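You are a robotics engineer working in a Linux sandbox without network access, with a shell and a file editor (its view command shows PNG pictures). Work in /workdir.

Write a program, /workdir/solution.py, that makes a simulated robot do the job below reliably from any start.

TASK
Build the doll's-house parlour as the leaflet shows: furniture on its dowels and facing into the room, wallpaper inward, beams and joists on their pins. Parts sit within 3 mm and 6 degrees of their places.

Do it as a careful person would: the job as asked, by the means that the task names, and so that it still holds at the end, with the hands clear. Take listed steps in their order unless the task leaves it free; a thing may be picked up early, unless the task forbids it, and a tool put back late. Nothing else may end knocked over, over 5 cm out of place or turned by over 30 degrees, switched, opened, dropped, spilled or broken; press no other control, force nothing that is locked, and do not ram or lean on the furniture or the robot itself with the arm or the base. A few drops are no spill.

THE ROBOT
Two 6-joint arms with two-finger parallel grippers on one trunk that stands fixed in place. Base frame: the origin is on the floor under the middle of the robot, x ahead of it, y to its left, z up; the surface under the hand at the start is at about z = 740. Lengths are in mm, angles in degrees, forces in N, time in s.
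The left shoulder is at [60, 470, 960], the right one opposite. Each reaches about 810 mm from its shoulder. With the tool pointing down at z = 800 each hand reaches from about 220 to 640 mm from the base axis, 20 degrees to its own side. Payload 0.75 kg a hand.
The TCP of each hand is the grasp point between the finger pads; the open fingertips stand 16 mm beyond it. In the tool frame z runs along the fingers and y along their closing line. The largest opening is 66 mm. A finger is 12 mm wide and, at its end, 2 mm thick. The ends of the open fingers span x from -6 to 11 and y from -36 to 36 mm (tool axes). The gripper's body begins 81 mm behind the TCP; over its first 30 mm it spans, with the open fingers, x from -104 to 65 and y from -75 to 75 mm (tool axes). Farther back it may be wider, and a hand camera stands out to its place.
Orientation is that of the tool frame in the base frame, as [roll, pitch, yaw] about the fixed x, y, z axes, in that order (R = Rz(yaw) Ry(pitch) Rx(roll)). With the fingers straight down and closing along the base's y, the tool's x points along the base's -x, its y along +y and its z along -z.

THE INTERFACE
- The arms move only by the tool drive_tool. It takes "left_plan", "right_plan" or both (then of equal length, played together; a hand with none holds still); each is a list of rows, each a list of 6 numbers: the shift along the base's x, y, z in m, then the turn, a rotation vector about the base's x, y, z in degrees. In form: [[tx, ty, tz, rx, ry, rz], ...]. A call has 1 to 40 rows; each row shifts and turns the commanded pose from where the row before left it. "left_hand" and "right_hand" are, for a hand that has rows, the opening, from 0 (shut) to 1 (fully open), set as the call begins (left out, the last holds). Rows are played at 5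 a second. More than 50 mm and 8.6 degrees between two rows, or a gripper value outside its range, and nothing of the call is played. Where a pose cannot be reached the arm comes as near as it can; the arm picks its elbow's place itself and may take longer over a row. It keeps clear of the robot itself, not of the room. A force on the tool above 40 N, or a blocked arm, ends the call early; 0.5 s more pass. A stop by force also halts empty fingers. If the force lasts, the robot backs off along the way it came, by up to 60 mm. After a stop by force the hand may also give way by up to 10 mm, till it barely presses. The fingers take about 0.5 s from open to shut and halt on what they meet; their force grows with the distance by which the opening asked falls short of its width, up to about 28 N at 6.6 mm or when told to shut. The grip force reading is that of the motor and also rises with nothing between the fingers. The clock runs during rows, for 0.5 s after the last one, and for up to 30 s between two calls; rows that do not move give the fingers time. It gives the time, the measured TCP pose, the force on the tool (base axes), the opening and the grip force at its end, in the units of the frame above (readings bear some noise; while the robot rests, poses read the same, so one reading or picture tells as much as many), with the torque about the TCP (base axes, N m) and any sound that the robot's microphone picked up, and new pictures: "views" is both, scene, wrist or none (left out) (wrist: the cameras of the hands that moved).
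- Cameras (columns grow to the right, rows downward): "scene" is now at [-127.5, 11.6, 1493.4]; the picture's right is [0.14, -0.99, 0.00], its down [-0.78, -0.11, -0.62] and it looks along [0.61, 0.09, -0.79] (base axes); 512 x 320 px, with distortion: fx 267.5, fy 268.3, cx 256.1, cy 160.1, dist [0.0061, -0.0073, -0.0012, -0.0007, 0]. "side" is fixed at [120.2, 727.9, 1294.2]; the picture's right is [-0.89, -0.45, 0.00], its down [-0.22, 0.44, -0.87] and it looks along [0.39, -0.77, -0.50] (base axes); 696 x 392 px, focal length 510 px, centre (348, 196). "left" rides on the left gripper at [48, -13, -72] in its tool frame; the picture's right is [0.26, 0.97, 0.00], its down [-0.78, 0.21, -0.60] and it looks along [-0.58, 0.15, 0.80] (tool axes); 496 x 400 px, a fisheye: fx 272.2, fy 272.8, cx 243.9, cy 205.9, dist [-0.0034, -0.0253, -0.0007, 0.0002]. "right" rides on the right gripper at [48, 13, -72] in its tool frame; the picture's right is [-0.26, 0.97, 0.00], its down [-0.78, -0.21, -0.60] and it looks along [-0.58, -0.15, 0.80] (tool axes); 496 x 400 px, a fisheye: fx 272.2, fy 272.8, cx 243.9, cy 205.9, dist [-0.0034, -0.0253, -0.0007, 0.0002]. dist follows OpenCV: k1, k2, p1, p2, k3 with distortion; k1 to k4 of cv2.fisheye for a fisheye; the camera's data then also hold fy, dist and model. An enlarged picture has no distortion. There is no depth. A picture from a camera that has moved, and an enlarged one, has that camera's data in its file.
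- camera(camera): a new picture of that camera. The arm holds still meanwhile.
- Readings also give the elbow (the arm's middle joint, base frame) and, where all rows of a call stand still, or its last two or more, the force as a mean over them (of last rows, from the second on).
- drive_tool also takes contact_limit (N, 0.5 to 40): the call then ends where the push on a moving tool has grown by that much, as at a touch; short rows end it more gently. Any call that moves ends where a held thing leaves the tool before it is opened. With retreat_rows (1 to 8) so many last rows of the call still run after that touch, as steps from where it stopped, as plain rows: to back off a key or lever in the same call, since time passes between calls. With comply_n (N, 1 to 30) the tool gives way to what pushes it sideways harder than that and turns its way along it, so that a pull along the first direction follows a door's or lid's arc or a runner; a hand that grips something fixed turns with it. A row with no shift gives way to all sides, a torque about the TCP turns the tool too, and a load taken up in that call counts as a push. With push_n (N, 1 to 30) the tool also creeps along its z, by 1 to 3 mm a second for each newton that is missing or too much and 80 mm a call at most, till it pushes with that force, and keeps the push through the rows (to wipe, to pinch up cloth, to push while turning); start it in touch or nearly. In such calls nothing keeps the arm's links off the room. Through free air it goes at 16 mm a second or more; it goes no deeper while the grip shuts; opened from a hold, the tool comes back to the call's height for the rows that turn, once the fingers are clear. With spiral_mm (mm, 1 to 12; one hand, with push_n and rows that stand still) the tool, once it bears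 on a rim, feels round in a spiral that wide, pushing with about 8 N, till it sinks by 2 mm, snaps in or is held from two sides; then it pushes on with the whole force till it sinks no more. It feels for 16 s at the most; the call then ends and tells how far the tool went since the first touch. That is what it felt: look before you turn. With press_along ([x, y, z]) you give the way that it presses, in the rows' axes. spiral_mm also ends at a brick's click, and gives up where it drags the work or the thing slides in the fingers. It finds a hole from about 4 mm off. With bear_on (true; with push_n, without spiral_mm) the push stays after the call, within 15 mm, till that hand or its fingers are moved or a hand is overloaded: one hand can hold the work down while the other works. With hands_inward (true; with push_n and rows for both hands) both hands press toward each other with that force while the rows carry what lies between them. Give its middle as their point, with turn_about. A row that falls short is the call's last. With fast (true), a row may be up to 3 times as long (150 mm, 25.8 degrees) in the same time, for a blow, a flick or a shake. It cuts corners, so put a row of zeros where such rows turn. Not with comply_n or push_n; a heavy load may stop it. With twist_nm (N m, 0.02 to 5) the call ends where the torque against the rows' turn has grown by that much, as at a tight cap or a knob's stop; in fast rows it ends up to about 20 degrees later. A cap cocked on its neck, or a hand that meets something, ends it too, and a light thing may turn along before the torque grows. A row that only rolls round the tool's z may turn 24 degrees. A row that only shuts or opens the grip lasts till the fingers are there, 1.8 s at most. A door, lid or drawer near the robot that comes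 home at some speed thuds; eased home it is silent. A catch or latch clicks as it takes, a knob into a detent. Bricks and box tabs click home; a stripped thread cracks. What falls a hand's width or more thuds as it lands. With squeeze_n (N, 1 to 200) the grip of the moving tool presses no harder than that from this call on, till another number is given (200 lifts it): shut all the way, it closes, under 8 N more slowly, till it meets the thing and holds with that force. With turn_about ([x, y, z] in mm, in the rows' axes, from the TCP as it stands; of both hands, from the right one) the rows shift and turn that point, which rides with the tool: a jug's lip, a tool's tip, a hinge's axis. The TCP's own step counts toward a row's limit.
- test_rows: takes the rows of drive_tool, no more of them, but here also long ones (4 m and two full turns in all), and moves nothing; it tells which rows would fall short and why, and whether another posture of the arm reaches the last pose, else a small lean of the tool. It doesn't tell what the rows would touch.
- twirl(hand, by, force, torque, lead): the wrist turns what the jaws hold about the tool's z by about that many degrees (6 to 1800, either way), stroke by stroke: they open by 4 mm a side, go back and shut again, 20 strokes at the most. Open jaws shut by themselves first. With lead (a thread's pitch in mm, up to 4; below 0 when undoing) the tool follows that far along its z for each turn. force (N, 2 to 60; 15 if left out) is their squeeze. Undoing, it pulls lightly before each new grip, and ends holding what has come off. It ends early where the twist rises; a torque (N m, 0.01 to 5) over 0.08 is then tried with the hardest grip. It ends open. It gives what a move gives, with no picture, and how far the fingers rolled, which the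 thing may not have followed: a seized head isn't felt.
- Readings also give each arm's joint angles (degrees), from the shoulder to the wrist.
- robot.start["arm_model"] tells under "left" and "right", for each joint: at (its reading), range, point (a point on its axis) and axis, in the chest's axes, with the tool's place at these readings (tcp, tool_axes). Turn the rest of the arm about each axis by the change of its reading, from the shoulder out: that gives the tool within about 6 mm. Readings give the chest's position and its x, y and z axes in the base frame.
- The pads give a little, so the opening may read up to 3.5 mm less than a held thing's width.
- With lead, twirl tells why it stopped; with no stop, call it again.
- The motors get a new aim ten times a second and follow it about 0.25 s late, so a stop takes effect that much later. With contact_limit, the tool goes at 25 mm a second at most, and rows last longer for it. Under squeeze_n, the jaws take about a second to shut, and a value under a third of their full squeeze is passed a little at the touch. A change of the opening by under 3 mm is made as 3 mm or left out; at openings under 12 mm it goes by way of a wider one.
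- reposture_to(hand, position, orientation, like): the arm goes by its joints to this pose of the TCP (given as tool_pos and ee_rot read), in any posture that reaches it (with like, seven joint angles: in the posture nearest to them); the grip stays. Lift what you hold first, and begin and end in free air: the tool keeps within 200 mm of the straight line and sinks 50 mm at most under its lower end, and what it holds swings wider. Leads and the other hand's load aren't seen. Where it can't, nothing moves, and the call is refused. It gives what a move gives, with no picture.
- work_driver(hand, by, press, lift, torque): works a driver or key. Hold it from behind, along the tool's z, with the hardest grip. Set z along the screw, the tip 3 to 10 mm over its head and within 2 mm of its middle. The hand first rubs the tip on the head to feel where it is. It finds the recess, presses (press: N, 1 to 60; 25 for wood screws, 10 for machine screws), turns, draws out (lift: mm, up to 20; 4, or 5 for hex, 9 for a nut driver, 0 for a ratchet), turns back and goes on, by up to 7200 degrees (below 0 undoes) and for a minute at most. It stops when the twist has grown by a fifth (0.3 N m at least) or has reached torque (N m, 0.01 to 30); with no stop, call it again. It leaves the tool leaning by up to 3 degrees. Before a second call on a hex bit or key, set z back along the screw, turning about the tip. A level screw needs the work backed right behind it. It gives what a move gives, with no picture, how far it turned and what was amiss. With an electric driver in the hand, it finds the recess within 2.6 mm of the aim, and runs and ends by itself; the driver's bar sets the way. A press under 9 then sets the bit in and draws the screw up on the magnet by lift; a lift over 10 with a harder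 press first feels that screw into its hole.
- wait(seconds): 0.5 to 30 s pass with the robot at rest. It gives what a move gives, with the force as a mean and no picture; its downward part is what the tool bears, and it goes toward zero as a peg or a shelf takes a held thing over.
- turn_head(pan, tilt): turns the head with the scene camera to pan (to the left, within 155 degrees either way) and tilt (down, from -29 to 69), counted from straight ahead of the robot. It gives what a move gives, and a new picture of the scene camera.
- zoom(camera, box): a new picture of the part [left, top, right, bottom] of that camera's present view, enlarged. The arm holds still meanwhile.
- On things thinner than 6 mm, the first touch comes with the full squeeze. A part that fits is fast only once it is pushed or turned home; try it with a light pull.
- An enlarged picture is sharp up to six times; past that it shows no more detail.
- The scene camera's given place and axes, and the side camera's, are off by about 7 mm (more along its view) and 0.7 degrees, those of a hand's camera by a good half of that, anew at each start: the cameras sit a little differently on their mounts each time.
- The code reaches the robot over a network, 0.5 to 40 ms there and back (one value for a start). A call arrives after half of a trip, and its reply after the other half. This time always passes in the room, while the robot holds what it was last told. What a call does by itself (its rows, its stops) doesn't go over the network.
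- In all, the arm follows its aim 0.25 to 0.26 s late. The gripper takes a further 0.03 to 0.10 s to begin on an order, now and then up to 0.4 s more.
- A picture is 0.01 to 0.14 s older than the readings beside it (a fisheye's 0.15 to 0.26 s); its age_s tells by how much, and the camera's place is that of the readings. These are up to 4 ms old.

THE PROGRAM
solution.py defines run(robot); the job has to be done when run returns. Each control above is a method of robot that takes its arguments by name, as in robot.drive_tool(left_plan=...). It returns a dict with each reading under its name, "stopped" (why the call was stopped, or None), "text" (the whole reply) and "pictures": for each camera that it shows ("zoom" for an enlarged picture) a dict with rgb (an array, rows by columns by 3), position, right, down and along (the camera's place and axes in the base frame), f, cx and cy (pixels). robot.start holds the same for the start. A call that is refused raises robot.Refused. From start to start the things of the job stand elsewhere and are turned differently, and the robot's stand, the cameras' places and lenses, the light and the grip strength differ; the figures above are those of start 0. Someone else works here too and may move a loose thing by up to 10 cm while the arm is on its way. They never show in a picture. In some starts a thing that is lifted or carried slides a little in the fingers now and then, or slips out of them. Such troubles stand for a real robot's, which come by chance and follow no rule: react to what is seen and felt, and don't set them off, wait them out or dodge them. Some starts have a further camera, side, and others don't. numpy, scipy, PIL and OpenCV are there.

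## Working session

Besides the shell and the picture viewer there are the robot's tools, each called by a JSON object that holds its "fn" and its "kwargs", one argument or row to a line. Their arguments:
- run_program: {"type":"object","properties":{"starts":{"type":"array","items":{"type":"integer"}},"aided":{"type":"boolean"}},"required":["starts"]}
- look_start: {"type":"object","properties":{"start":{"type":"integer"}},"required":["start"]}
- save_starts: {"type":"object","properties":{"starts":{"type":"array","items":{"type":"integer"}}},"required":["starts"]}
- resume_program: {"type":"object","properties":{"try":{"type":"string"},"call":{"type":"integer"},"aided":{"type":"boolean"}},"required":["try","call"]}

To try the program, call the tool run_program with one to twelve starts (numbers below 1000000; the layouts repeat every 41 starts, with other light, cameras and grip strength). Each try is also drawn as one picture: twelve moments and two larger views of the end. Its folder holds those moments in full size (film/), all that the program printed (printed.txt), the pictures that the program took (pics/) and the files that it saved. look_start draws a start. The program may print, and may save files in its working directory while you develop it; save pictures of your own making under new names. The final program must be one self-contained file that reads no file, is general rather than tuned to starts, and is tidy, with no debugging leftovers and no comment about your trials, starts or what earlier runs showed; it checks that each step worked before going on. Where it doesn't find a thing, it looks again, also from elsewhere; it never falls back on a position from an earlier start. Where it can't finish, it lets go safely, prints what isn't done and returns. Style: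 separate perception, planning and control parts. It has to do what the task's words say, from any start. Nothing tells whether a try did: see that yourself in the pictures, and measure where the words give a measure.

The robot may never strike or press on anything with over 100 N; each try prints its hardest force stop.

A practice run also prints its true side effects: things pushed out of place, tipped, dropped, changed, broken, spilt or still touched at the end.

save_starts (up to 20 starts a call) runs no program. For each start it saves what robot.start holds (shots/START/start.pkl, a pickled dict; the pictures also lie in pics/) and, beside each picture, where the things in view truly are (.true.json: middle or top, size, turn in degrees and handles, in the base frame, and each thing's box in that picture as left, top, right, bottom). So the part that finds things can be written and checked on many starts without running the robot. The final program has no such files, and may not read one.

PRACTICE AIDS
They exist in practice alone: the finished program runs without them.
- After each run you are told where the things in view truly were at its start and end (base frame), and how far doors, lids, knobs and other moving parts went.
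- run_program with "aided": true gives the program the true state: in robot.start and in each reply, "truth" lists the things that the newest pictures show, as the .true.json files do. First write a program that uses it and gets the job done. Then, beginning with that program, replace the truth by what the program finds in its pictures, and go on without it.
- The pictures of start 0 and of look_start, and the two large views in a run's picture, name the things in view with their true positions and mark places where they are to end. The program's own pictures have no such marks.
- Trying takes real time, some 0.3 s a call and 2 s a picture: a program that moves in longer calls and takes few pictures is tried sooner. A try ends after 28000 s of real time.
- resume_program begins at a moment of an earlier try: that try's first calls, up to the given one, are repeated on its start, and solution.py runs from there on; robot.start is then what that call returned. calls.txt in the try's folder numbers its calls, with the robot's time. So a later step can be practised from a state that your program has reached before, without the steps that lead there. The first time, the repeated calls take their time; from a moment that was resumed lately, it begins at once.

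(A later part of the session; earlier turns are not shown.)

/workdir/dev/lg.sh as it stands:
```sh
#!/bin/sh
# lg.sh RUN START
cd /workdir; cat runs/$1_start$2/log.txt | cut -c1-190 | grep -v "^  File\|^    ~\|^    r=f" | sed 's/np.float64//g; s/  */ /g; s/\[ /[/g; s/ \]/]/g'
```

{"fn": "run_program", "kwargs": {
  "starts": [42,58,55,66,49,53,61,68,69,47,54,57],
  "aided": true
}}

```text
start 42: the program ran to its end; ended at 1048 s after 642 calls; force stops 0; side effects: none; picture: runs/029_start42/film.png
truly, at the start (base frame, mm): model fireplace middle [386.0, -274.0, 776.0], turned -95.0 degrees; model dresser middle [468.0, -405.0, 789.0], turned -90.0 degrees; model longcase clock middle [468.0, -482.0, 792.0], turned -90.0 degrees; round model table middle [408.0, -345.0, 766.0], turned -90.0 degrees; model armchair middle [382.0, -415.0, 772.0], turned -179.0 degrees; slotted corner post middle [415.0, 220.0, 819.0], turned -90.0 degrees; slotted corner post middle [415.0, 168.0, 819.0], turned -90.0 degrees; slotted corner post middle [415.0, 116.0, 819.0], turned -90.0 degrees; slotted corner post middle [415.0, 64.0, 819.0], turned -90.0 degrees; long wall panel middle [656.0, 142.0, 804.0], turned -90.0 degrees; window wall panel middle [587.0, 142.0, 804.0], turned -90.0 degrees; door wall panel middle [513.0, 142.0, 804.0], turned -90.0 degrees; long ceiling beam middle [662.0, -405.0, 767.0], turned -90.0 degrees; pale ceiling joist middle [566.0, -406.0, 762.0], turned -90.0 degrees; long ceiling beam middle [613.0, -429.0, 767.0], turned 91.0 degrees; pale ceiling joist middle [523.0, -405.0, 762.0], turned -90.0 degrees
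truly, at the end (base frame, mm): model fireplace middle [612.0, -131.0, 794.0], turned -90.0 degrees; model dresser middle [612.0, -70.0, 807.0], turned -91.0 degrees; model longcase clock middle [613.0, -194.0, 810.0], turned -91.0 degrees; round model table middle [542.0, -99.0, 784.0], turned -105.0 degrees; model armchair middle [546.0, -173.0, 790.0], turned -125.0 degrees; slotted corner post middle [495.0, -31.0, 823.0], turned -90.0 degrees; slotted corner post middle [495.0, -231.0, 823.0], turned -90.0 degrees; slotted corner post middle [625.0, -231.0, 823.0], turned -90.0 degrees; slotted corner post middle [625.0, -31.0, 823.0], turned -90.0 degrees; long wall panel middle [625.0, -131.0, 822.0], turned -90.0 degrees; window wall panel middle [561.0, -31.0, 822.0], turned 0.0 degrees; door wall panel middle [560.0, -231.0, 822.0], turned -180.0 degrees; long ceiling beam middle [625.0, -131.0, 887.0], turned -90.0 degrees; pale ceiling joist middle [560.0, -95.0, 892.0], turned -180.0 degrees; long ceiling beam middle [495.0, -131.0, 887.0], turned 90.0 degrees; pale ceiling joist middle [561.0, -167.0, 892.0], turned 0.0 degrees
[] c642 cpu 206 wall 1575

start 58: the program ran to its end; ended at 1255 s after 718 calls; force stops 0; side effects: none; picture: runs/029_start58/film.png
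truly, at the start (base frame, mm): model fireplace middle [400.0, -151.0, 776.0], turned -61.0 degrees; model dresser middle [502.0, -582.0, 749.0], turned -21.0 degrees; model longcase clock middle [468.0, -482.0, 792.0], turned -90.0 degrees; round model table middle [419.0, -322.0, 766.0], turned -23.0 degrees; model armchair middle [441.0, -566.0, 762.0], turned 62.0 degrees; slotted corner post middle [415.0, 220.0, 819.0], turned -90.0 degrees; slotted corner post middle [415.0, 168.0, 819.0], turned -90.0 degrees; slotted corner post middle [415.0, 116.0, 819.0], turned -90.0 degrees; slotted corner post middle [415.0, 64.0, 819.0], turned -90.0 degrees; long wall panel middle [656.0, 142.0, 804.0], turned -90.0 degrees; window wall panel middle [587.0, 142.0, 804.0], turned -90.0 degrees; door wall panel middle [513.0, 142.0, 804.0], turned -90.0 degrees; long ceiling beam middle [662.0, -405.0, 767.0], turned -90.0 degrees; pale ceiling joist middle [566.0, -406.0, 762.0], turned -90.0 degrees; long ceiling beam middle [614.0, -405.0, 767.0], turned -90.0 degrees; pale ceiling joist middle [523.0, -405.0, 762.0], turned -90.0 degrees
truly, at the end (base frame, mm): model fireplace middle [612.0, -131.0, 794.0], turned -90.0 degrees; model dresser middle [612.0, -70.0, 807.0], turned -90.0 degrees; model longcase clock middle [613.0, -194.0, 810.0], turned -89.0 degrees; round model table middle [542.0, -99.0, 784.0], turned -102.0 degrees; model armchair middle [546.0, -173.0, 790.0], turned -125.0 degrees; slotted corner post middle [495.0, -31.0, 823.0], turned -90.0 degrees; slotted corner post middle [495.0, -231.0, 823.0], turned -88.0 degrees; slotted corner post middle [625.0, -231.0, 823.0], turned -90.0 degrees; slotted corner post middle [625.0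, -31.0, 823.0], turned -90.0 degrees; long wall panel middle [624.0, -131.0, 822.0], turned -90.0 degrees; window wall panel middle [560.0, -31.0, 822.0], turned 0.0 degrees; door wall panel middle [560.0, -231.0, 822.0], turned 180.0 degrees; long ceiling beam middle [625.0, -131.0, 887.0], turned -90.0 degrees; pale ceiling joist middle [560.0, -95.0, 892.0], turned -180.0 degrees; long ceiling beam middle [495.0, -131.0, 887.0], turned -90.0 degrees; pale ceiling joist middle [560.0, -167.0, 892.0], turned -180.0 degrees
At the fireplace: the fireplace lies otherwise than was thought
At the beam: the right arm stopped: stopped in row 6 (right hand): the held thing left the tool; the commanded pose is now the measured one
[] c718 cpu 248 wall 1760

start 55: the program ran to its end; ended at 851 s after 491 calls; force stops 0; side effects: none; picture: runs/029_start55/film.png
truly, at the start (base frame, mm): model fireplace middle [376.0, -150.0, 776.0], turned 25.0 degrees; model dresser middle [415.0, -257.0, 789.0], turned 38.0 degrees; model longcase clock middle [468.0, -332.0, 792.0], turned -90.0 degrees; round model table middle [401.0, -51.0, 766.0], turned -78.0 degrees; model armchair middle [440.0, -422.0, 757.0], turned -93.0 degrees; slotted corner post middle [415.0, 370.0, 819.0], turned -90.0 degrees; slotted corner post middle [415.0, 318.0, 819.0], turned -90.0 degrees; slotted corner post middle [415.0, 266.0, 819.0], turned -90.0 degrees; slotted corner post middle [415.0, 214.0, 819.0], turned -90.0 degrees; long wall panel middle [656.0, 292.0, 804.0], turned -90.0 degrees; window wall panel middle [587.0, 292.0, 804.0], turned -90.0 degrees; door wall panel middle [513.0, 292.0, 804.0], turned -90.0 degrees; long ceiling beam middle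 [662.0, -255.0, 767.0], turned -90.0 degrees; pale ceiling joist middle [566.0, -256.0, 762.0], turned -90.0 degrees; long ceiling beam middle [612.0, -324.0, 766.0], turned -88.0 degrees; pale ceiling joist middle [523.0, -255.0, 762.0], turned -90.0 degrees
truly, at the end (base frame, mm): model fireplace middle [611.0, 21.0, 794.0], turned -90.0 degrees; model dresser middle [611.0, 82.0, 807.0], turned -90.0 degrees; model longcase clock middle [613.0, -42.0, 810.0], turned -90.0 degrees; round model table middle [541.0, 53.0, 784.0], turned -114.0 degrees; model armchair middle [546.0, -21.0, 790.0], turned -124.0 degrees; slotted corner post middle [624.0, 121.0, 823.0], turned 1.0 degrees; slotted corner post middle [494.0, -80.0, 823.0], turned 90.0 degrees; slotted corner post middle [494.0, 120.0, 823.0], turned 90.0 degrees; slotted corner post middle [625.0, -79.0, 823.0], turned 90.0 degrees; long wall panel middle [438.0, -126.0, 762.0], turned -66.0 degrees; window wall panel middle [588.0, 292.0, 804.0], turned -90.0 degrees; door wall panel middle [512.0, 292.0, 804.0], turned -90.0 degrees; long ceiling beam middle [662.0, -255.0, 767.0], turned -90.0 degrees; pale ceiling joist middle [566.0, -256.0, 762.0], turned -90.0 degrees; long ceiling beam middle [612.0, -325.0, 766.0], turned -88.0 degrees; pale ceiling joist middle [523.0, -255.0, 762.0], turned -90.0 degrees
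At the dresser: the fingers missed the dresser
At the long wall: the left arm fell short
At the post: no clear way for the left hand
At the post: no clear way for the left hand
At the post: no clear way for the left hand
At the post: no clear way for the left hand
At the post: no clear way for the left hand
At the post: no clear way for the left hand
['post', 'long wall', 'window wall', 'door wall', 'beam', 'beam', 'joist', 'joist'] c491 cpu 146 wall 1344

start 66: the program ran to its end; ended at 186 s after 85 calls; force stops 0; side effects: none; picture: runs/029_start66/film.png
truly, at the start (base frame, mm): model fireplace middle [417.0, -100.0, 776.0], turned -110.0 degrees; model dresser middle [382.0, -537.0, 749.0], turned 174.0 degrees; model longcase clock middle [468.0, -432.0, 792.0], turned -90.0 degrees; round model table middle [435.0, -266.0, 766.0], turned 34.0 degrees; model armchair middle [501.0, -495.0, 768.0], turned 52.0 degrees; slotted corner post middle [415.0, 270.0, 819.0], turned -90.0 degrees; slotted corner post middle [415.0, 218.0, 819.0], turned -90.0 degrees; slotted corner post middle [415.0, 166.0, 819.0], turned -90.0 degrees; slotted corner post middle [415.0, 114.0, 819.0], turned -90.0 degrees; long wall panel middle [656.0, 192.0, 804.0], turned -90.0 degrees; window wall panel middle [587.0, 192.0, 804.0], turned -90.0 degrees; door wall panel middle [513.0, 192.0, 804.0], turned -90.0 degrees; long ceiling beam middle [662.0, -355.0, 767.0], turned -90.0 degrees; pale ceiling joist middle [566.0, -356.0, 762.0], turned -90.0 degrees; long ceiling beam middle [614.0, -355.0, 767.0], turned -90.0 degrees; pale ceiling joist middle [524.0, -355.0, 762.0], turned -90.0 degrees
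truly, at the end (base frame, mm): model fireplace middle [442.0, 47.0, 776.0], turned -93.0 degrees; model dresser middle [382.0, -537.0, 749.0], turned 174.0 degrees; model longcase clock middle [468.0, -432.0, 792.0], turned -90.0 degrees; round model table middle [435.0, -266.0, 766.0], turned 34.0 degrees; model armchair middle [501.0, -495.0, 768.0], turned 52.0 degrees; slotted corner post middle [415.0, 270.0, 819.0], turned -90.0 degrees; slotted corner post middle [415.0, 218.0, 819.0], turned -90.0 degrees; slotted corner post middle [415.0, 166.0, 819.0], turned -90.0 degrees; slotted corner post middle [415.0, 114.0, 819.0], turned -90.0 degrees; long wall panel middle [656.0, 192.0, 804.0], turned -90.0 degrees; window wall panel middle [587.0, 192.0, 804.0], turned -90.0 degrees; door wall panel middle [513.0, 192.0, 804.0], turned -90.0 degrees; long ceiling beam middle [662.0, -355.0, 767.0], turned -90.0 degrees; pale ceiling joist middle [566.0, -356.0, 762.0], turned -90.0 degrees; long ceiling beam middle [614.0, -355.0, 767.0], turned -90.0 degrees; pale ceiling joist middle [524.0, -355.0, 762.0], turned -90.0 degrees
At the fireplace: the fireplace does not show in the right hand
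At the fireplace: the fireplace does not show in the right hand
At the fireplace: the fireplace does not show in the right hand
At the fireplace: the fireplace does not show in the right hand
At the fireplace: the fireplace does not show in the right hand
At the fireplace: the fireplace does not show in the right hand
At the fireplace: the fireplace does not show in the right hand
['fireplace', 'dresser', 'clock', 'table', 'armchair', 'post', 'post', 'post', 'post', 'long wall', 'window wall', 'door wall', 'beam', 'beam', 'joist', 'joist'] c85 cpu 78 wall 383

start 49: the program ran to its end; ended at 644 s after 367 calls; force stops 0; side effects: none; picture: runs/029_start49/film.png
truly, at the start (base frame, mm): model fireplace middle [309.0, -52.0, 776.0], turned -136.0 degrees; model dresser middle [304.0, -440.0, 763.0], turned -88.0 degrees; model longcase clock middle [368.0, -332.0, 792.0], turned -90.0 degrees; round model table middle [283.0, -196.0, 766.0], turned 46.0 degrees; model armchair middle [369.0, -410.0, 762.0], turned 131.0 degrees; slotted corner post middle [315.0, 370.0, 819.0], turned -90.0 degrees; slotted corner post middle [315.0, 318.0, 819.0], turned -90.0 degrees; slotted corner post middle [315.0, 266.0, 819.0], turned -90.0 degrees; slotted corner post middle [315.0, 214.0, 819.0], turned -90.0 degrees; long wall panel middle [556.0, 292.0, 804.0], turned -90.0 degrees; window wall panel middle [487.0, 292.0, 804.0], turned -90.0 degrees; door wall panel middle [413.0, 292.0, 804.0], turned -90.0 degrees; long ceiling beam middle [562.0, -255.0, 767.0], turned -90.0 degrees; pale ceiling joist middle [466.0, -256.0, 762.0], turned -90.0 degrees; long ceiling beam middle [514.0, -255.0, 767.0], turned -90.0 degrees;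 pale ceiling joist middle [424.0, -255.0, 762.0], turned -90.0 degrees
truly, at the end (base frame, mm): model fireplace middle [512.0, 19.0, 794.0], turned -90.0 degrees; model dresser middle [512.0, 81.0, 807.0], turned -90.0 degrees; model longcase clock middle [513.0, -43.0, 810.0], turned -90.0 degrees; round model table middle [443.0, 52.0, 784.0], turned 8.0 degrees; model armchair middle [446.0, -22.0, 790.0], turned -125.0 degrees; slotted corner post middle [315.0, 370.0, 819.0], turned -90.0 degrees; slotted corner post middle [315.0, 318.0, 819.0], turned -90.0 degrees; slotted corner post middle [315.0, 266.0, 819.0], turned -90.0 degrees; slotted corner post middle [525.0, 120.0, 823.0], turned 90.0 degrees; long wall panel middle [556.0, 292.0, 804.0], turned -90.0 degrees; window wall panel middle [487.0, 292.0, 804.0], turned -90.0 degrees; door wall panel middle [412.0, 292.0, 804.0], turned -90.0 degrees; long ceiling beam middle [562.0, -255.0, 767.0], turned -90.0 degrees; pale ceiling joist middle [466.0, -256.0, 762.0], turned -90.0 degrees; long ceiling beam middle [514.0, -255.0, 767.0], turned -90.0 degrees; pale ceiling joist middle [424.0, -255.0, 762.0], turned -90.0 degrees
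At the post: the post has been moved
At the post: the post has been moved
At the post: the post has been moved
At the post: the post has been moved
At the post: the post has been moved
At the post: the post has been moved
At the post: the post has been moved
['post', 'post', 'post', 'long wall', 'window wall', 'door wall', 'beam', 'beam', 'joist', 'joist'] c367 cpu 182 wall 935

start 53: the program crashed; ended at 81 s after 37 calls; force stops 0; side effects: rb fire is still touched; picture: runs/029_start53/film.png
truly, at the start (base frame, mm): model fireplace middle [434.0, -155.0, 776.0], turned 19.0 degrees; model dresser middle [479.0, -277.0, 789.0], turned 21.0 degrees; model longcase clock middle [468.0, -332.0, 792.0], turned -90.0 degrees; round model table middle [405.0, -94.0, 766.0], turned -110.0 degrees; model armchair middle [385.0, -401.0, 767.0], turned -72.0 degrees; slotted corner post middle [415.0, 370.0, 819.0], turned -90.0 degrees; slotted corner post middle [415.0, 318.0, 819.0], turned -90.0 degrees; slotted corner post middle [415.0, 266.0, 819.0], turned -90.0 degrees; slotted corner post middle [415.0, 214.0, 819.0], turned -90.0 degrees; long wall panel middle [656.0, 292.0, 804.0], turned -90.0 degrees; window wall panel middle [587.0, 292.0, 804.0], turned -90.0 degrees; door wall panel middle [513.0, 292.0, 804.0], turned -90.0 degrees; long ceiling beam middle [662.0, -255.0, 767.0], turned -90.0 degrees; pale ceiling joist middle [566.0, -256.0, 762.0], turned -90.0 degrees; long ceiling beam middle [614.0, -255.0, 767.0], turned -90.0 degrees; pale ceiling joist middle [523.0, -255.0, 762.0], turned -90.0 degrees
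truly, at the end (base frame, mm): model fireplace middle [436.0, -155.0, 809.0], turned 20.0 degrees; model dresser middle [479.0, -277.0, 789.0], turned 21.0 degrees; model longcase clock middle [468.0, -332.0, 792.0], turned -90.0 degrees; round model table middle [405.0, -94.0, 766.0], turned -110.0 degrees; model armchair middle [385.0, -401.0, 767.0], turned -72.0 degrees; slotted corner post middle [415.0, 370.0, 819.0], turned -90.0 degrees; slotted corner post middle [415.0, 318.0, 819.0], turned -90.0 degrees; slotted corner post middle [415.0, 266.0, 819.0], turned -90.0 degrees; slotted corner post middle [415.0, 214.0, 819.0], turned -90.0 degrees; long wall panel middle [656.0, 292.0, 804.0], turned -90.0 degrees; window wall panel middle [587.0, 292.0, 804.0], turned -90.0 degrees; door wall panel middle [513.0, 292.0, 804.0], turned -90.0 degrees; long ceiling beam middle [662.0, -255.0, 767.0], turned -90.0 degrees; pale ceiling joist middle [566.0, -256.0, 762.0], turned -90.0 degrees; long ceiling beam middle [614.0, -255.0, 767.0], turned -90.0 degrees; pale ceiling joist middle [523.0, -255.0, 762.0], turned -90.0 degrees
^^^^^^^^^^^^^^^
  File "solution.py", line 2718, in log
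    def log(*a): print(*a,file=_log,flush=True)
                 ~~~~~^^^^^^^^^^^^^^^^^^^^^^^^^
  File "solution.py", line 2773, in print
    if sys.exc_info()[0] not in (None,Trouble): log(traceback.format_exc())
                                                ~~~^^^^^^^^^^^^^^^^^^^^^^^^
  File "solution.py", line 2718, in log
    def log(*a): print(*a,file=_log,flush=True)
                 ~~~~~^^^^^^^^^^^^^^^^^^^^^^^^^
  File "solution.py", line 2773, in print
    if sys.exc_info()[0] not in (None,Trouble): log(traceback.format_exc())
                                                    ~~~~~~~~~~~~~~~~~~~~^^
    return "".join(format_exception(sys.exception(), limit=limit, chain=chain))
                   ~~~~~~~~~~~~~~~~^^^^^^^^^^^^^^^^^^^^^^^^^^^^^^^^^^^^^^^^^^^
    return list(te.format(chain=chain, colorize=colorize))
    yield from _ctx.emit(exc.stack.format(colorize=colorize))
                         ~~~~~~~~~~~~~~~~^^^^^^^^^^^^^^^^^^^
    formatted_frame = self.format_frame_summary(frame_summary, colorize=colorize)
    if frame_summary._dedented_lines and frame_summary._dedented_lines.strip():
       ^^^^^^^^^^^^^^^^^^^^^^^^^^^^^
    self._lines_dedented = textwrap.dedent(self._lines)
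                           ~~~~~~~~~~~~~~~^^^^^^^^^^^^^
    text = re.sub(r'(?m)^' + margin, '', text)
    return _compile(pattern, flags).sub(repl, string, count)
           ~~~~~~~~^^^^^^^^^^^^^^^^
RecursionError: maximum recursion depth exceeded

start 61: the program ran to its end; ended at 856 s after 510 calls; force stops 0; side effects: none; picture: runs/029_start61/film.png
truly, at the start (base frame, mm): model fireplace middle [345.0, -1.0, 776.0], turned 170.0 degrees; model dresser middle [423.0, -214.0, 789.0], turned -144.0 degrees; model longcase clock middle [418.0, -332.0, 792.0], turned -90.0 degrees; round model table middle [355.0, -165.0, 766.0], turned 170.0 degrees; model armchair middle [364.0, -405.0, 766.0], turned 16.0 degrees; slotted corner post middle [365.0, 370.0, 819.0], turned -90.0 degrees; slotted corner post middle [365.0, 318.0, 819.0], turned -90.0 degrees; slotted corner post middle [365.0, 266.0, 819.0], turned -90.0 degrees; slotted corner post middle [365.0, 214.0, 819.0], turned -90.0 degrees; long wall panel middle [606.0, 292.0, 804.0], turned -90.0 degrees; window wall panel middle [537.0, 292.0, 804.0], turned -90.0 degrees; door wall panel middle [463.0, 292.0, 804.0], turned -90.0 degrees; long ceiling beam middle [612.0, -255.0, 767.0], turned -90.0 degrees; pale ceiling joist middle [516.0, -256.0, 762.0], turned -90.0 degrees; long ceiling beam middle [564.0, -255.0, 767.0], turned -90.0 degrees; pale ceiling joist middle [473.0, -255.0, 762.0], turned -90.0 degrees
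truly, at the end (base frame, mm): model fireplace middle [561.0, 21.0, 794.0], turned -89.0 degrees; model dresser middle [561.0, 82.0, 807.0], turned -90.0 degrees; model longcase clock middle [563.0, -42.0, 810.0], turned -89.0 degrees; round model table middle [491.0, 53.0, 784.0], turned -54.0 degrees; model armchair middle [496.0, -21.0, 790.0], turned -124.0 degrees; slotted corner post middle [445.0, -79.0, 823.0], turned -90.0 degrees; slotted corner post middle [444.0, 121.0, 823.0], turned 87.0 degrees; slotted corner post middle [575.0, -79.0, 823.0], turned 90.0 degrees; slotted corner post middle [574.0, 121.0, 823.0], turned -89.0 degrees; long wall panel middle [574.0, 20.0, 822.0], turned -90.0 degrees; window wall panel middle [510.0, 120.0, 822.0], turned 1.0 degrees; door wall panel middle [375.0, 120.0, 761.0], turned -96.0 degrees; long ceiling beam middle [612.0, -255.0, 767.0], turned -90.0 degrees; pale ceiling joist middle [516.0, -256.0, 762.0], turned -90.0 degrees; long ceiling beam middle [564.0, -255.0, 767.0], turned -90.0 degrees; pale ceiling joist middle [473.0, -255.0, 762.0], turned -90.0 degrees
At the table: the right arm fell short
At the armchair: the armchair has been moved
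At the door wall: the left arm stopped: stopped in row 11 (left hand): the held thing left the tool; the commanded pose is now the measured one
At the door wall: no way to bring a door wall to its place
At the door wall: no way to bring a door wall to its place
At the door wall: no way to bring a door wall to its place
At the door wall: no way to bring a door wall to its place
At the door wall: no way to bring a door wall to its place
At the door wall: no way to bring a door wall to its place
['door wall', 'beam', 'beam', 'joist', 'joist'] c510 cpu 211 wall 1338

start 68: the program crashed; ended at 130 s after 69 calls; force stops 0; side effects: rb dresser is still touched; picture: runs/029_start68/film.png
truly, at the start (base frame, mm): model fireplace middle [331.0, -14.0, 776.0], turned 10.0 degrees; model dresser middle [406.0, -379.0, 789.0], turned 28.0 degrees; model longcase clock middle [418.0, -332.0, 792.0], turned -90.0 degrees; round model table middle [347.0, -85.0, 766.0], turned 156.0 degrees; model armchair middle [337.0, -404.0, 767.0], turned 52.0 degrees; slotted corner post middle [365.0, 370.0, 819.0], turned -90.0 degrees; slotted corner post middle [365.0, 318.0, 819.0], turned -90.0 degrees; slotted corner post middle [365.0, 266.0, 819.0], turned -90.0 degrees; slotted corner post middle [365.0, 214.0, 819.0], turned -90.0 degrees; long wall panel middle [606.0, 292.0, 804.0], turned -90.0 degrees; window wall panel middle [537.0, 292.0, 804.0], turned -90.0 degrees; door wall panel middle [463.0, 292.0, 804.0], turned -90.0 degrees; long ceiling beam middle [612.0, -255.0, 767.0], turned -90.0 degrees; pale ceiling joist middle [516.0, -256.0, 762.0], turned -90.0 degrees; long ceiling beam middle [564.0, -255.0, 767.0], turned -90.0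 degrees; pale ceiling joist middle [474.0, -255.0, 762.0], turned -90.0 degrees
truly, at the end (base frame, mm): model fireplace middle [562.0, 20.0, 794.0], turned -90.0 degrees; model dresser middle [409.0, -381.0, 820.0], turned 28.0 degrees; model longcase clock middle [418.0, -332.0, 792.0], turned -90.0 degrees; round model table middle [347.0, -85.0, 766.0], turned 156.0 degrees; model armchair middle [337.0, -404.0, 767.0], turned 52.0 degrees; slotted corner post middle [365.0, 370.0, 819.0], turned -90.0 degrees; slotted corner post middle [365.0, 318.0, 819.0], turned -90.0 degrees; slotted corner post middle [365.0, 266.0, 819.0], turned -90.0 degrees; slotted corner post middle [365.0, 214.0, 819.0], turned -90.0 degrees; long wall panel middle [606.0, 292.0, 804.0], turned -90.0 degrees; window wall panel middle [537.0, 292.0, 804.0], turned -90.0 degrees; door wall panel middle [463.0, 292.0, 804.0], turned -90.0 degrees; long ceiling beam middle [612.0, -255.0, 767.0], turned -90.0 degrees; pale ceiling joist middle [516.0, -256.0, 762.0], turned -90.0 degrees; long ceiling beam middle [564.0, -255.0, 767.0], turned -90.0 degrees; pale ceiling joist middle [474.0, -255.0, 762.0], turned -90.0 degrees
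^^^^^^^^^^^^^^^
  File "solution.py", line 2718, in log
    def log(*a): print(*a,file=_log,flush=True)
                 ~~~~~^^^^^^^^^^^^^^^^^^^^^^^^^
  File "solution.py", line 2773, in print
    if sys.exc_info()[0] not in (None,Trouble): log(traceback.format_exc())
                                                ~~~^^^^^^^^^^^^^^^^^^^^^^^^
  File "solution.py", line 2718, in log
    def log(*a): print(*a,file=_log,flush=True)
                 ~~~~~^^^^^^^^^^^^^^^^^^^^^^^^^
  File "solution.py", line 2773, in print
    if sys.exc_info()[0] not in (None,Trouble): log(traceback.format_exc())
                                                    ~~~~~~~~~~~~~~~~~~~~^^
    return "".join(format_exception(sys.exception(), limit=limit, chain=chain))
                   ~~~~~~~~~~~~~~~~^^^^^^^^^^^^^^^^^^^^^^^^^^^^^^^^^^^^^^^^^^^
    return list(te.format(chain=chain, colorize=colorize))
    yield from _ctx.emit(exc.stack.format(colorize=colorize))
                         ~~~~~~~~~~~~~~~~^^^^^^^^^^^^^^^^^^^
    formatted_frame = self.format_frame_summary(frame_summary, colorize=colorize)
    if frame_summary._dedented_lines and frame_summary._dedented_lines.strip():
       ^^^^^^^^^^^^^^^^^^^^^^^^^^^^^
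    self._lines_dedented = textwrap.dedent(self._lines)
                           ~~~~~~~~~~~~~~~^^^^^^^^^^^^^
    text = re.sub(r'(?m)^' + margin, '', text)
    return _compile(pattern, flags).sub(repl, string, count)
           ~~~~~~~~^^^^^^^^^^^^^^^^
RecursionError: maximum recursion depth exceeded

start 69: the program ran to its end; ended at 1142 s after 665 calls; force stops 0; side effects: none; picture: runs/029_start69/film.png
truly, at the start (base frame, mm): model fireplace middle [330.0, -169.0, 776.0], turned 173.0 degrees; model dresser middle [480.0, -475.0, 789.0], turned 151.0 degrees; model longcase clock middle [418.0, -432.0, 792.0], turned -90.0 degrees; round model table middle [362.0, -257.0, 766.0], turned 71.0 degrees; model armchair middle [361.0, -505.0, 762.0], turned -77.0 degrees; slotted corner post middle [365.0, 270.0, 819.0], turned -90.0 degrees; slotted corner post middle [365.0, 218.0, 819.0], turned -90.0 degrees; slotted corner post middle [365.0, 166.0, 819.0], turned -90.0 degrees; slotted corner post middle [365.0, 114.0, 819.0], turned -90.0 degrees; long wall panel middle [606.0, 192.0, 804.0], turned -90.0 degrees; window wall panel middle [537.0, 192.0, 804.0], turned -90.0 degrees; door wall panel middle [463.0, 192.0, 804.0], turned -90.0 degrees; long ceiling beam middle [612.0, -355.0, 767.0], turned -90.0 degrees; pale ceiling joist middle [516.0, -356.0, 762.0], turned -90.0 degrees; long ceiling beam middle [567.0, -322.0, 767.0], turned -93.0 degrees; pale ceiling joist middle [473.0, -355.0, 762.0], turned -90.0 degrees
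truly, at the end (base frame, mm): model fireplace middle [562.0, -80.0, 794.0], turned -90.0 degrees; model dresser middle [562.0, -20.0, 807.0], turned -90.0 degrees; model longcase clock middle [562.0, -143.0, 810.0], turned -90.0 degrees; round model table middle [491.0, -48.0, 784.0], turned -2.0 degrees; model armchair middle [495.0, -122.0, 790.0], turned -124.0 degrees; slotted corner post middle [444.0, -180.0, 823.0], turned -90.0 degrees; slotted corner post middle [445.0, 20.0, 823.0], turned 90.0 degrees; slotted corner post middle [574.0, -181.0, 823.0], turned -90.0 degrees; slotted corner post middle [575.0, 19.0, 823.0], turned -90.0 degrees; long wall panel middle [574.0, -80.0, 822.0], turned -90.0 degrees; window wall panel middle [510.0, 19.0, 822.0], turned 0.0 degrees; door wall panel middle [509.0, -181.0, 822.0], turned 180.0 degrees; long ceiling beam middle [444.0, -80.0, 887.0], turned -90.0 degrees; pale ceiling joist middle [510.0, -44.0, 892.0], turned 180.0 degrees; long ceiling beam middle [574.0, -80.0, 887.0], turned -90.0 degrees; pale ceiling joist middle [509.0, -116.0, 892.0], turned 0.0 degrees
[] c665 cpu 229 wall 1679

start 47: the program ran to its end; ended at 795 s after 491 calls; force stops 0; side effects: none; picture: runs/029_start47/film.png
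truly, at the start (base frame, mm): model fireplace middle [413.0, -266.0, 776.0], turned -144.0 degrees; model dresser middle [392.0, -396.0, 789.0], turned -20.0 degrees; model longcase clock middle [468.0, -432.0, 792.0], turned -90.0 degrees; round model table middle [378.0, -194.0, 766.0], turned -168.0 degrees; model armchair middle [397.0, -447.0, 772.0], turned 104.0 degrees; slotted corner post middle [415.0, 270.0, 819.0], turned -90.0 degrees; slotted corner post middle [415.0, 218.0, 819.0], turned -90.0 degrees; slotted corner post middle [415.0, 166.0, 819.0], turned -90.0 degrees; slotted corner post middle [415.0, 114.0, 819.0], turned -90.0 degrees; long wall panel middle [656.0, 192.0, 804.0], turned -90.0 degrees; window wall panel middle [587.0, 192.0, 804.0], turned -90.0 degrees; door wall panel middle [513.0, 192.0, 804.0], turned -90.0 degrees; long ceiling beam middle [662.0, -355.0, 767.0], turned -90.0 degrees; pale ceiling joist middle [566.0, -356.0, 762.0], turned -90.0 degrees; long ceiling beam middle [614.0, -355.0, 767.0], turned -90.0 degrees; pale ceiling joist middle [524.0, -355.0, 762.0], turned -90.0 degrees
truly, at the end (base frame, mm): model fireplace middle [613.0, -79.0, 794.0], turned -90.0 degrees; model dresser middle [612.0, -18.0, 807.0], turned -91.0 degrees; model longcase clock middle [613.0, -142.0, 810.0], turned -90.0 degrees; round model table middle [543.0, -47.0, 784.0], turned 162.0 degrees; model armchair middle [546.0, -121.0, 790.0], turned -125.0 degrees; slotted corner post middle [496.0, 21.0, 823.0], turned -91.0 degrees; slotted corner post middle [626.0, -179.0, 823.0], turned 90.0 degrees; slotted corner post middle [625.0, 21.0, 823.0], turned -91.0 degrees; slotted corner post middle [681.0, 98.0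, 759.0], turned 132.0 degrees; long wall panel middle [657.0, 192.0, 804.0], turned -90.0 degrees; window wall panel middle [588.0, 192.0, 804.0], turned -90.0 degrees; door wall panel middle [512.0, 192.0, 804.0], turned -90.0 degrees; long ceiling beam middle [662.0, -355.0, 767.0], turned -90.0 degrees; pale ceiling joist middle [566.0, -356.0, 762.0], turned -90.0 degrees; long ceiling beam middle [614.0, -355.0, 767.0], turned -90.0 degrees; pale ceiling joist middle [524.0, -355.0, 762.0], turned -90.0 degrees
At the post: the post does not go in
At the post: the post is not where it was
At the post: no way to bring a post to its place
At the post: no way to bring a post to its place
At the post: no way to bring a post to its place
At the post: no way to bring a post to its place
At the post: no way to bring a post to its place
At the post: no way to bring a post to its place
At the post: no way to bring a post to its place
['post', 'long wall', 'window wall', 'door wall', 'beam', 'beam', 'joist', 'joist'] c491 cpu 142 wall 1240

start 54: the program crashed; ended at 144 s after 71 calls; force stops 0; side effects: rb dresser is still touched; picture: runs/029_start54/film.png
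truly, at the start (base frame, mm): model fireplace middle [375.0, -42.0, 776.0], turned -26.0 degrees; model dresser middle [401.0, -212.0, 789.0], turned -147.0 degrees; model longcase clock middle [418.0, -332.0, 792.0], turned -90.0 degrees; round model table middle [347.0, -133.0, 766.0], turned 42.0 degrees; model armchair middle [413.0, -398.0, 762.0], turned -3.0 degrees; slotted corner post middle [365.0, 370.0, 819.0], turned -90.0 degrees; slotted corner post middle [365.0, 318.0, 819.0], turned -90.0 degrees; slotted corner post middle [365.0, 266.0, 819.0], turned -90.0 degrees; slotted corner post middle [365.0, 214.0, 819.0], turned -90.0 degrees; long wall panel middle [606.0, 292.0, 804.0], turned -90.0 degrees; window wall panel middle [537.0, 292.0, 804.0], turned -90.0 degrees; door wall panel middle [463.0, 292.0, 804.0], turned -90.0 degrees; long ceiling beam middle [612.0, -255.0, 767.0], turned -90.0 degrees; pale ceiling joist middle [516.0, -256.0, 762.0], turned -90.0 degrees; long ceiling beam middle [564.0, -255.0, 767.0], turned -90.0 degrees; pale ceiling joist middle [474.0, -255.0, 762.0], turned -90.0 degrees
truly, at the end (base frame, mm): model fireplace middle [562.0, 20.0, 794.0], turned -90.0 degrees; model dresser middle [400.0, -214.0, 822.0], turned -147.0 degrees; model longcase clock middle [418.0, -332.0, 792.0], turned -90.0 degrees; round model table middle [347.0, -133.0, 766.0], turned 42.0 degrees; model armchair middle [413.0, -398.0, 762.0], turned -3.0 degrees; slotted corner post middle [365.0, 370.0, 819.0], turned -90.0 degrees; slotted corner post middle [365.0, 318.0, 819.0], turned -90.0 degrees; slotted corner post middle [365.0, 266.0, 819.0], turned -90.0 degrees; slotted corner post middle [365.0, 214.0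, 819.0], turned -90.0 degrees; long wall panel middle [606.0, 292.0, 804.0], turned -90.0 degrees; window wall panel middle [537.0, 292.0, 804.0], turned -90.0 degrees; door wall panel middle [463.0, 292.0, 804.0], turned -90.0 degrees; long ceiling beam middle [612.0, -255.0, 767.0], turned -90.0 degrees; pale ceiling joist middle [516.0, -256.0, 762.0], turned -90.0 degrees; long ceiling beam middle [564.0, -255.0, 767.0], turned -90.0 degrees; pale ceiling joist middle [474.0, -255.0, 762.0], turned -90.0 degrees
^^^^^^^^^^^^^^^
  File "solution.py", line 2718, in log
    def log(*a): print(*a,file=_log,flush=True)
                 ~~~~~^^^^^^^^^^^^^^^^^^^^^^^^^
  File "solution.py", line 2773, in print
    if sys.exc_info()[0] not in (None,Trouble): log(traceback.format_exc())
                                                ~~~^^^^^^^^^^^^^^^^^^^^^^^^
  File "solution.py", line 2718, in log
    def log(*a): print(*a,file=_log,flush=True)
                 ~~~~~^^^^^^^^^^^^^^^^^^^^^^^^^
  File "solution.py", line 2773, in print
    if sys.exc_info()[0] not in (None,Trouble): log(traceback.format_exc())
                                                    ~~~~~~~~~~~~~~~~~~~~^^
    return "".join(format_exception(sys.exception(), limit=limit, chain=chain))
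                   ~~~~~~~~~~~~~~~~^^^^^^^^^^^^^^^^^^^^^^^^^^^^^^^^^^^^^^^^^^^
    return list(te.format(chain=chain, colorize=colorize))
    yield from _ctx.emit(exc.stack.format(colorize=colorize))
                         ~~~~~~~~~~~~~~~~^^^^^^^^^^^^^^^^^^^
    formatted_frame = self.format_frame_summary(frame_summary, colorize=colorize)
    if frame_summary._dedented_lines and frame_summary._dedented_lines.strip():
       ^^^^^^^^^^^^^^^^^^^^^^^^^^^^^
    self._lines_dedented = textwrap.dedent(self._lines)
                           ~~~~~~~~~~~~~~~^^^^^^^^^^^^^
    text = re.sub(r'(?m)^' + margin, '', text)
    return _compile(pattern, flags).sub(repl, string, count)
           ~~~~~~~~^^^^^^^^^^^^^^^^
RecursionError: maximum recursion depth exceeded

start 57: the program crashed; ended at 92 s after 36 calls; force stops 0; side effects: rb fire is still touched; picture: runs/029_start57/film.png
truly, at the start (base frame, mm): model fireplace middle [382.0, -37.0, 776.0], turned 141.0 degrees; model dresser middle [520.0, -458.0, 779.0], turned -58.0 degrees; model longcase clock middle [468.0, -382.0, 792.0], turned -90.0 degrees; round model table middle [373.0, -193.0, 766.0], turned 145.0 degrees; model armchair middle [421.0, -410.0, 772.0], turned -118.0 degrees; slotted corner post middle [415.0, 320.0, 819.0], turned -90.0 degrees; slotted corner post middle [415.0, 268.0, 819.0], turned -90.0 degrees; slotted corner post middle [415.0, 216.0, 819.0], turned -90.0 degrees; slotted corner post middle [415.0, 164.0, 819.0], turned -90.0 degrees; long wall panel middle [656.0, 242.0, 804.0], turned -90.0 degrees; window wall panel middle [587.0, 242.0, 804.0], turned -90.0 degrees; door wall panel middle [513.0, 242.0, 804.0], turned -90.0 degrees; long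 ceiling beam middle [662.0, -305.0, 767.0], turned -90.0 degrees; pale ceiling joist middle [566.0, -306.0, 762.0], turned -90.0 degrees; long ceiling beam middle [614.0, -305.0, 767.0], turned -90.0 degrees; pale ceiling joist middle [524.0, -305.0, 762.0], turned -90.0 degrees
truly, at the end (base frame, mm): model fireplace middle [383.0, -35.0, 808.0], turned 140.0 degrees; model dresser middle [520.0, -458.0, 779.0], turned -58.0 degrees; model longcase clock middle [468.0, -382.0, 792.0], turned -90.0 degrees; round model table middle [373.0, -193.0, 766.0], turned 145.0 degrees; model armchair middle [421.0, -410.0, 772.0], turned -118.0 degrees; slotted corner post middle [415.0, 320.0, 819.0], turned -90.0 degrees; slotted corner post middle [415.0, 268.0, 819.0], turned -90.0 degrees; slotted corner post middle [415.0, 216.0, 819.0], turned -90.0 degrees; slotted corner post middle [415.0, 164.0, 819.0], turned -90.0 degrees; long wall panel middle [656.0, 242.0, 804.0], turned -90.0 degrees; window wall panel middle [587.0, 242.0, 804.0], turned -90.0 degrees; door wall panel middle [513.0, 242.0, 804.0], turned -90.0 degrees; long ceiling beam middle [662.0, -305.0, 767.0], turned -90.0 degrees; pale ceiling joist middle [566.0, -306.0, 762.0], turned -90.0 degrees; long ceiling beam middle [614.0, -305.0, 767.0], turned -90.0 degrees; pale ceiling joist middle [524.0, -305.0, 762.0], turned -90.0 degrees
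^^^^^^^^^^^^^^^
  File "solution.py", line 2718, in log
    def log(*a): print(*a,file=_log,flush=True)
                 ~~~~~^^^^^^^^^^^^^^^^^^^^^^^^^
  File "solution.py", line 2773, in print
    if sys.exc_info()[0] not in (None,Trouble): log(traceback.format_exc())
                                                ~~~^^^^^^^^^^^^^^^^^^^^^^^^
  File "solution.py", line 2718, in log
    def log(*a): print(*a,file=_log,flush=True)
                 ~~~~~^^^^^^^^^^^^^^^^^^^^^^^^^
  File "solution.py", line 2773, in print
    if sys.exc_info()[0] not in (None,Trouble): log(traceback.format_exc())
                                                    ~~~~~~~~~~~~~~~~~~~~^^
    return "".join(format_exception(sys.exception(), limit=limit, chain=chain))
                   ~~~~~~~~~~~~~~~~^^^^^^^^^^^^^^^^^^^^^^^^^^^^^^^^^^^^^^^^^^^
    return list(te.format(chain=chain, colorize=colorize))
    yield from _ctx.emit(exc.stack.format(colorize=colorize))
                         ~~~~~~~~~~~~~~~~^^^^^^^^^^^^^^^^^^^
    formatted_frame = self.format_frame_summary(frame_summary, colorize=colorize)
    if frame_summary._dedented_lines and frame_summary._dedented_lines.strip():
       ^^^^^^^^^^^^^^^^^^^^^^^^^^^^^
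    self._lines_dedented = textwrap.dedent(self._lines)
                           ~~~~~~~~~~~~~~~^^^^^^^^^^^^^
    text = re.sub(r'(?m)^' + margin, '', text)
    return _compile(pattern, flags).sub(repl, string, count)
           ~~~~~~~~^^^^^^^^^^^^^^^^
RecursionError: maximum recursion depth exceeded
```

```bash
cd /workdir; sed -i "s/    if sys.exc_info()\[0\] not in (None,Trouble): log(traceback.format_exc())/    if 'file' not in k and sys.exc_info()[0] not in (None,Trouble): log(traceback.format_exc())/" dev/spy.py; for s in 53 57; do head -150 runs/029_start$s/log.txt | grep -n -m1 -B6 -A22 "Traceback" | cut -c1-200; done | head -50; echo; dev/lg.sh 029 66 | awk '/PART/{f=1} f' | head -30
```

```text
46-  open r 0 -> 52.4 grip 24.7 F [-0.4 -0.5  0.5]
47-  open r 0 -> 52.4 grip 25.2 F [ 0.1  0.5 -0.2]
48- closed right 56.0 52.4 c35
49-  glide r by [-0.  0. 32.] err [ 0.84  0.37  0.76  0.08 -0.2   0.09] F [ 1.   1.3 -0.7] op 52.4
50-   fit#21 fireplace held d [-0.1 -0.7  0.4 -0.2  0.1  0.1] ('sh 0.92 b745', [144, 101]) at [-124.9 -175.1   33.5] lean 0.5 yaw 19.5 ERR [-1.   0.1  0.4] tilt 1/0 yaw 20/20
51- plan fireplace 11.1 ['r w56 at[ 0  0 44] tilt1 az-47'] PARK [-160.  -40.    0.] 3.4s
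52:Traceback (most recent call last):
53-  File "solution.py", line 2862, in run
54-    B.build(steps)
55-    ~~~~~~~^^^^^^^
56-  File "solution.py", line 2668, in build
57-    self._fill(place, step)
58-    ~~~~~~~~~~^^^^^^^^^^^^^
59-  File "solution.py", line 2734, in g
60-    r=f(*a,**k)
61-  File "solution.py", line 2650, in _fill
62-    self.handler.bring(part, place, plan)
63-    ~~~~~~~~~~~~~~~~~~^^^^^^^^^^^^^^^^^^^
64-  File "solution.py", line 2517, in bring
65-    self.put_down(part, plan.place)
66-    ~~~~~~~~~~~~~^^^^^^^^^^^^^^^^^^
67-  File "solution.py", line 2418, in put_down
68-    landing, _ = self._hover(part, place)
69-                 ~~~~~~~~~~~^^^^^^^^^^^^^
70-  File "solution.py", line 2402, in _hover
71-    hover = landing.at(place.entry + HOVER + 8)
72-  File "solution.py", line 1770, in at
73-    return shifted(self.seat, height * Z + self.aside * np.interp(height / self.entry, (0.2, 0.4, 0.85, 0.95), (0, 1, 1, 0)))
74-                                                                  ~~~~~~~^~~~~~~~~~~~
45-  open r 0 -> 16.2 grip 28.9 F [-1.3 -1.8 -0.3]
46-  open r 0 -> 16.2 grip 28.6 F [-1.2 -1.9 -0.2]
47- closed right 17.9 16.2 c34
48-  glide r by [-1.1  0.9 31.8] err [ 0.79 -0.62 -0.85 -0.14  0.23 -0.05] F [-0.6 -2.  -1.3] op 16.2
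49-   fit#20 fireplace held d [ 2.6  0.8  0.3  0.7 -2.5 -0.6] ('sh 0.96 b319', [81, 5]) at [-175.1   -5.8   31.1] lean 2.5 yaw 139.9 ERR [ 0.8 -0.8 -1.1] tilt 2/2 yaw 140/140
50- plan fireplace 10.3 ['r w18 at[21  1 47] tilt20 az-41'] PARK [-140.    0.    0.] 1.2s
51:Traceback (most recent call last):
52-  File "solution.py", line 2862, in run
53-    B.build(steps)
54-    ~~~~~~~^^^^^^^
55-  File "solution.py", line 2668, in build
56-    self._fill(place, step)
57-    ~~~~~~~~~~^^^^^^^^^^^^^
58-  File "solution.py", line 2734, in g
59-    r=f(*a,**k)
60-  File "solution.py", line 2650, in _fill
61-    self.handler.bring(part, place, plan)
62-    ~~~~~~~~~~~~~~~~~~^^^^^^^^^^^^^^^^^^^
63-  File "solution.py", line 2517, in bring
64-    self.put_down(part, plan.place)
65-    ~~~~~~~~~~~~~^^^^^^^^^^^^^^^^^^

PART fireplace c26 cpu 53 wall 233
 plan fireplace 13.7 ['l w14 at[-24 2 32] tilt50 az-110', 'r w56 at[0 0 54] tilt40 az0'] 2.3s
 look l [0.15 -0.81 1.55 -0.43 -0.3 -0.] sd [0.43 0.24 0.39 0.08 0.08 0.07]
 travel l err [-3.34 -0.79 -4.33 0.32 0.35 -0.2] q [40. 62. 51. 60. 60. -95.] t 93 c29
 look l [1.26 -0.01 0.03 -0.12 0.05 0.16] sd [0.16 0.22 0.14 0.06 0.06 0.06]
 fit#17 fireplace free d [0.2 -0. -0.2 0. -0.2 0.3] ('sh 0.61 b307', [34, 118]) at [-142.9 -20.3 51.4] lean 179.6 yaw -109.3 ERR [0.2 -0.1 -0.5] tilt 180/0 yaw -109/-110
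 rec1 fireplace BAD 
 glide l by [-3. -13.5 -8.8] err [2.22 -0.61 -1.28 0.09 -0. 0.45] F [0.4 -0.3 -0.8] op 28.1
 fit#18 fireplace free d [0. 0. 0. 0. 0. 0.] ('sh 0.42 b-9', [55]) at [-142.9 -20.3 51.4] lean 179.6 yaw -109.3 ERR [0.2 -0.1 -0.5] tilt 180/0 yaw -109/-110
 rec2 fireplace BAD ABSENT
 glide l by [-6. -9.5 -8.] err [0.99 0.05 -1.77 -0.13 -0.04 0.17] F [0.3 1.2 0.] op 28.1
 fit#19 fireplace free d [0. 0. 0. 0. 0. 0.] ('sh 0.27 b-92', [41]) at [-142.9 -20.3 51.4] lean 179.6 yaw -109.3 ERR [0.2 -0.1 -0.5] tilt 180/0 yaw -109/-110
 rec3 fireplace BAD ABSENT
 open l 0 -> 17.5 grip 19.8 F [1.1 -1.3 0.2]
 open l 0 -> 17.5 grip 19.6 F [1.6 -1.5 0.1]
 closed left 13.8 17.5 c34
 glide l by [1. 2.9 30.6] err [2.22 -0.71 2.07 -0.42 -0.3 0.28] F [0.1 -0.3 0.1] op 17.5
 fit#20 fireplace held d [-2.3 0.4 0.1 0. -0.7 -0.1] ('sh 0.63 b285', [34, 96]) at [-140.5 -18.1 84.5] lean 178.9 yaw -108.8 ERR [0.9 -0.1 -0.4] tilt 179/1 yaw -109/-109
 rec4 fireplace BAD 
 plan fireplace 10.0 ['l w14 at[-25 0 34] tilt50 az-108', 'r w17 at[24 0 23] tilt40 az54'] 0.2s
 travel l err [-0.32 -1.64 2.21 -0.01 -0.24 -0.53] q [52. 49. 71. 136. 36. 52.] t 112 c37
 travel r err [0.64 0.5 -0.74 -0.01 0.15 -0.34] q [9. 21. 127. 101. 69. 65.] t 118 c38
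 look r [-0.31 1.41 0.59 -0.55 0.38 -0.16] sd [0.73 0.38 0.71 0.1 0.16 0.1]
 look l [-0.59 0.13 -1.26 0.25 -0.37 -0.23] sd [1.2 0.88 1.2 0.16 0.25 0.17]
 fit#21 fireplace held d [-0.5 -1.5 -0.9 -0.5 0.9 0.] ('sh 0.48 b149', [18, 57, 37]) at [-157.2 -74. 150.8] lean 45.7 yaw -88.9 ERR [-0.6 -1.9 -1.1] tilt 46/134 yaw -89/-88
 rec5 fireplace BAD faint
 fit#22 fireplace held d [-0.1 -0.1 0.1 -0.2 0.3 -0.] ('sh 0.47 b139', [18, 56, 37]) at [-157.2 -74.1 150.8] lean 45.6 yaw -89.2 ERR [-0.6 -2. -1.1] tilt 46/134 yaw -89/-88
 rec6 fireplace BAD faint
 glide r by [1.3 16.5 -6.8] err [1.95 0.16 -0.57 -0.1 -0.63 0.15] F [0.2 -0.2 -2.] op 31.2
 look r [0.16 -0.08 0.4 -0.04 0.01 -0.02] sd [0.59 0.34 0.58 0.08 0.13 0.08]
```

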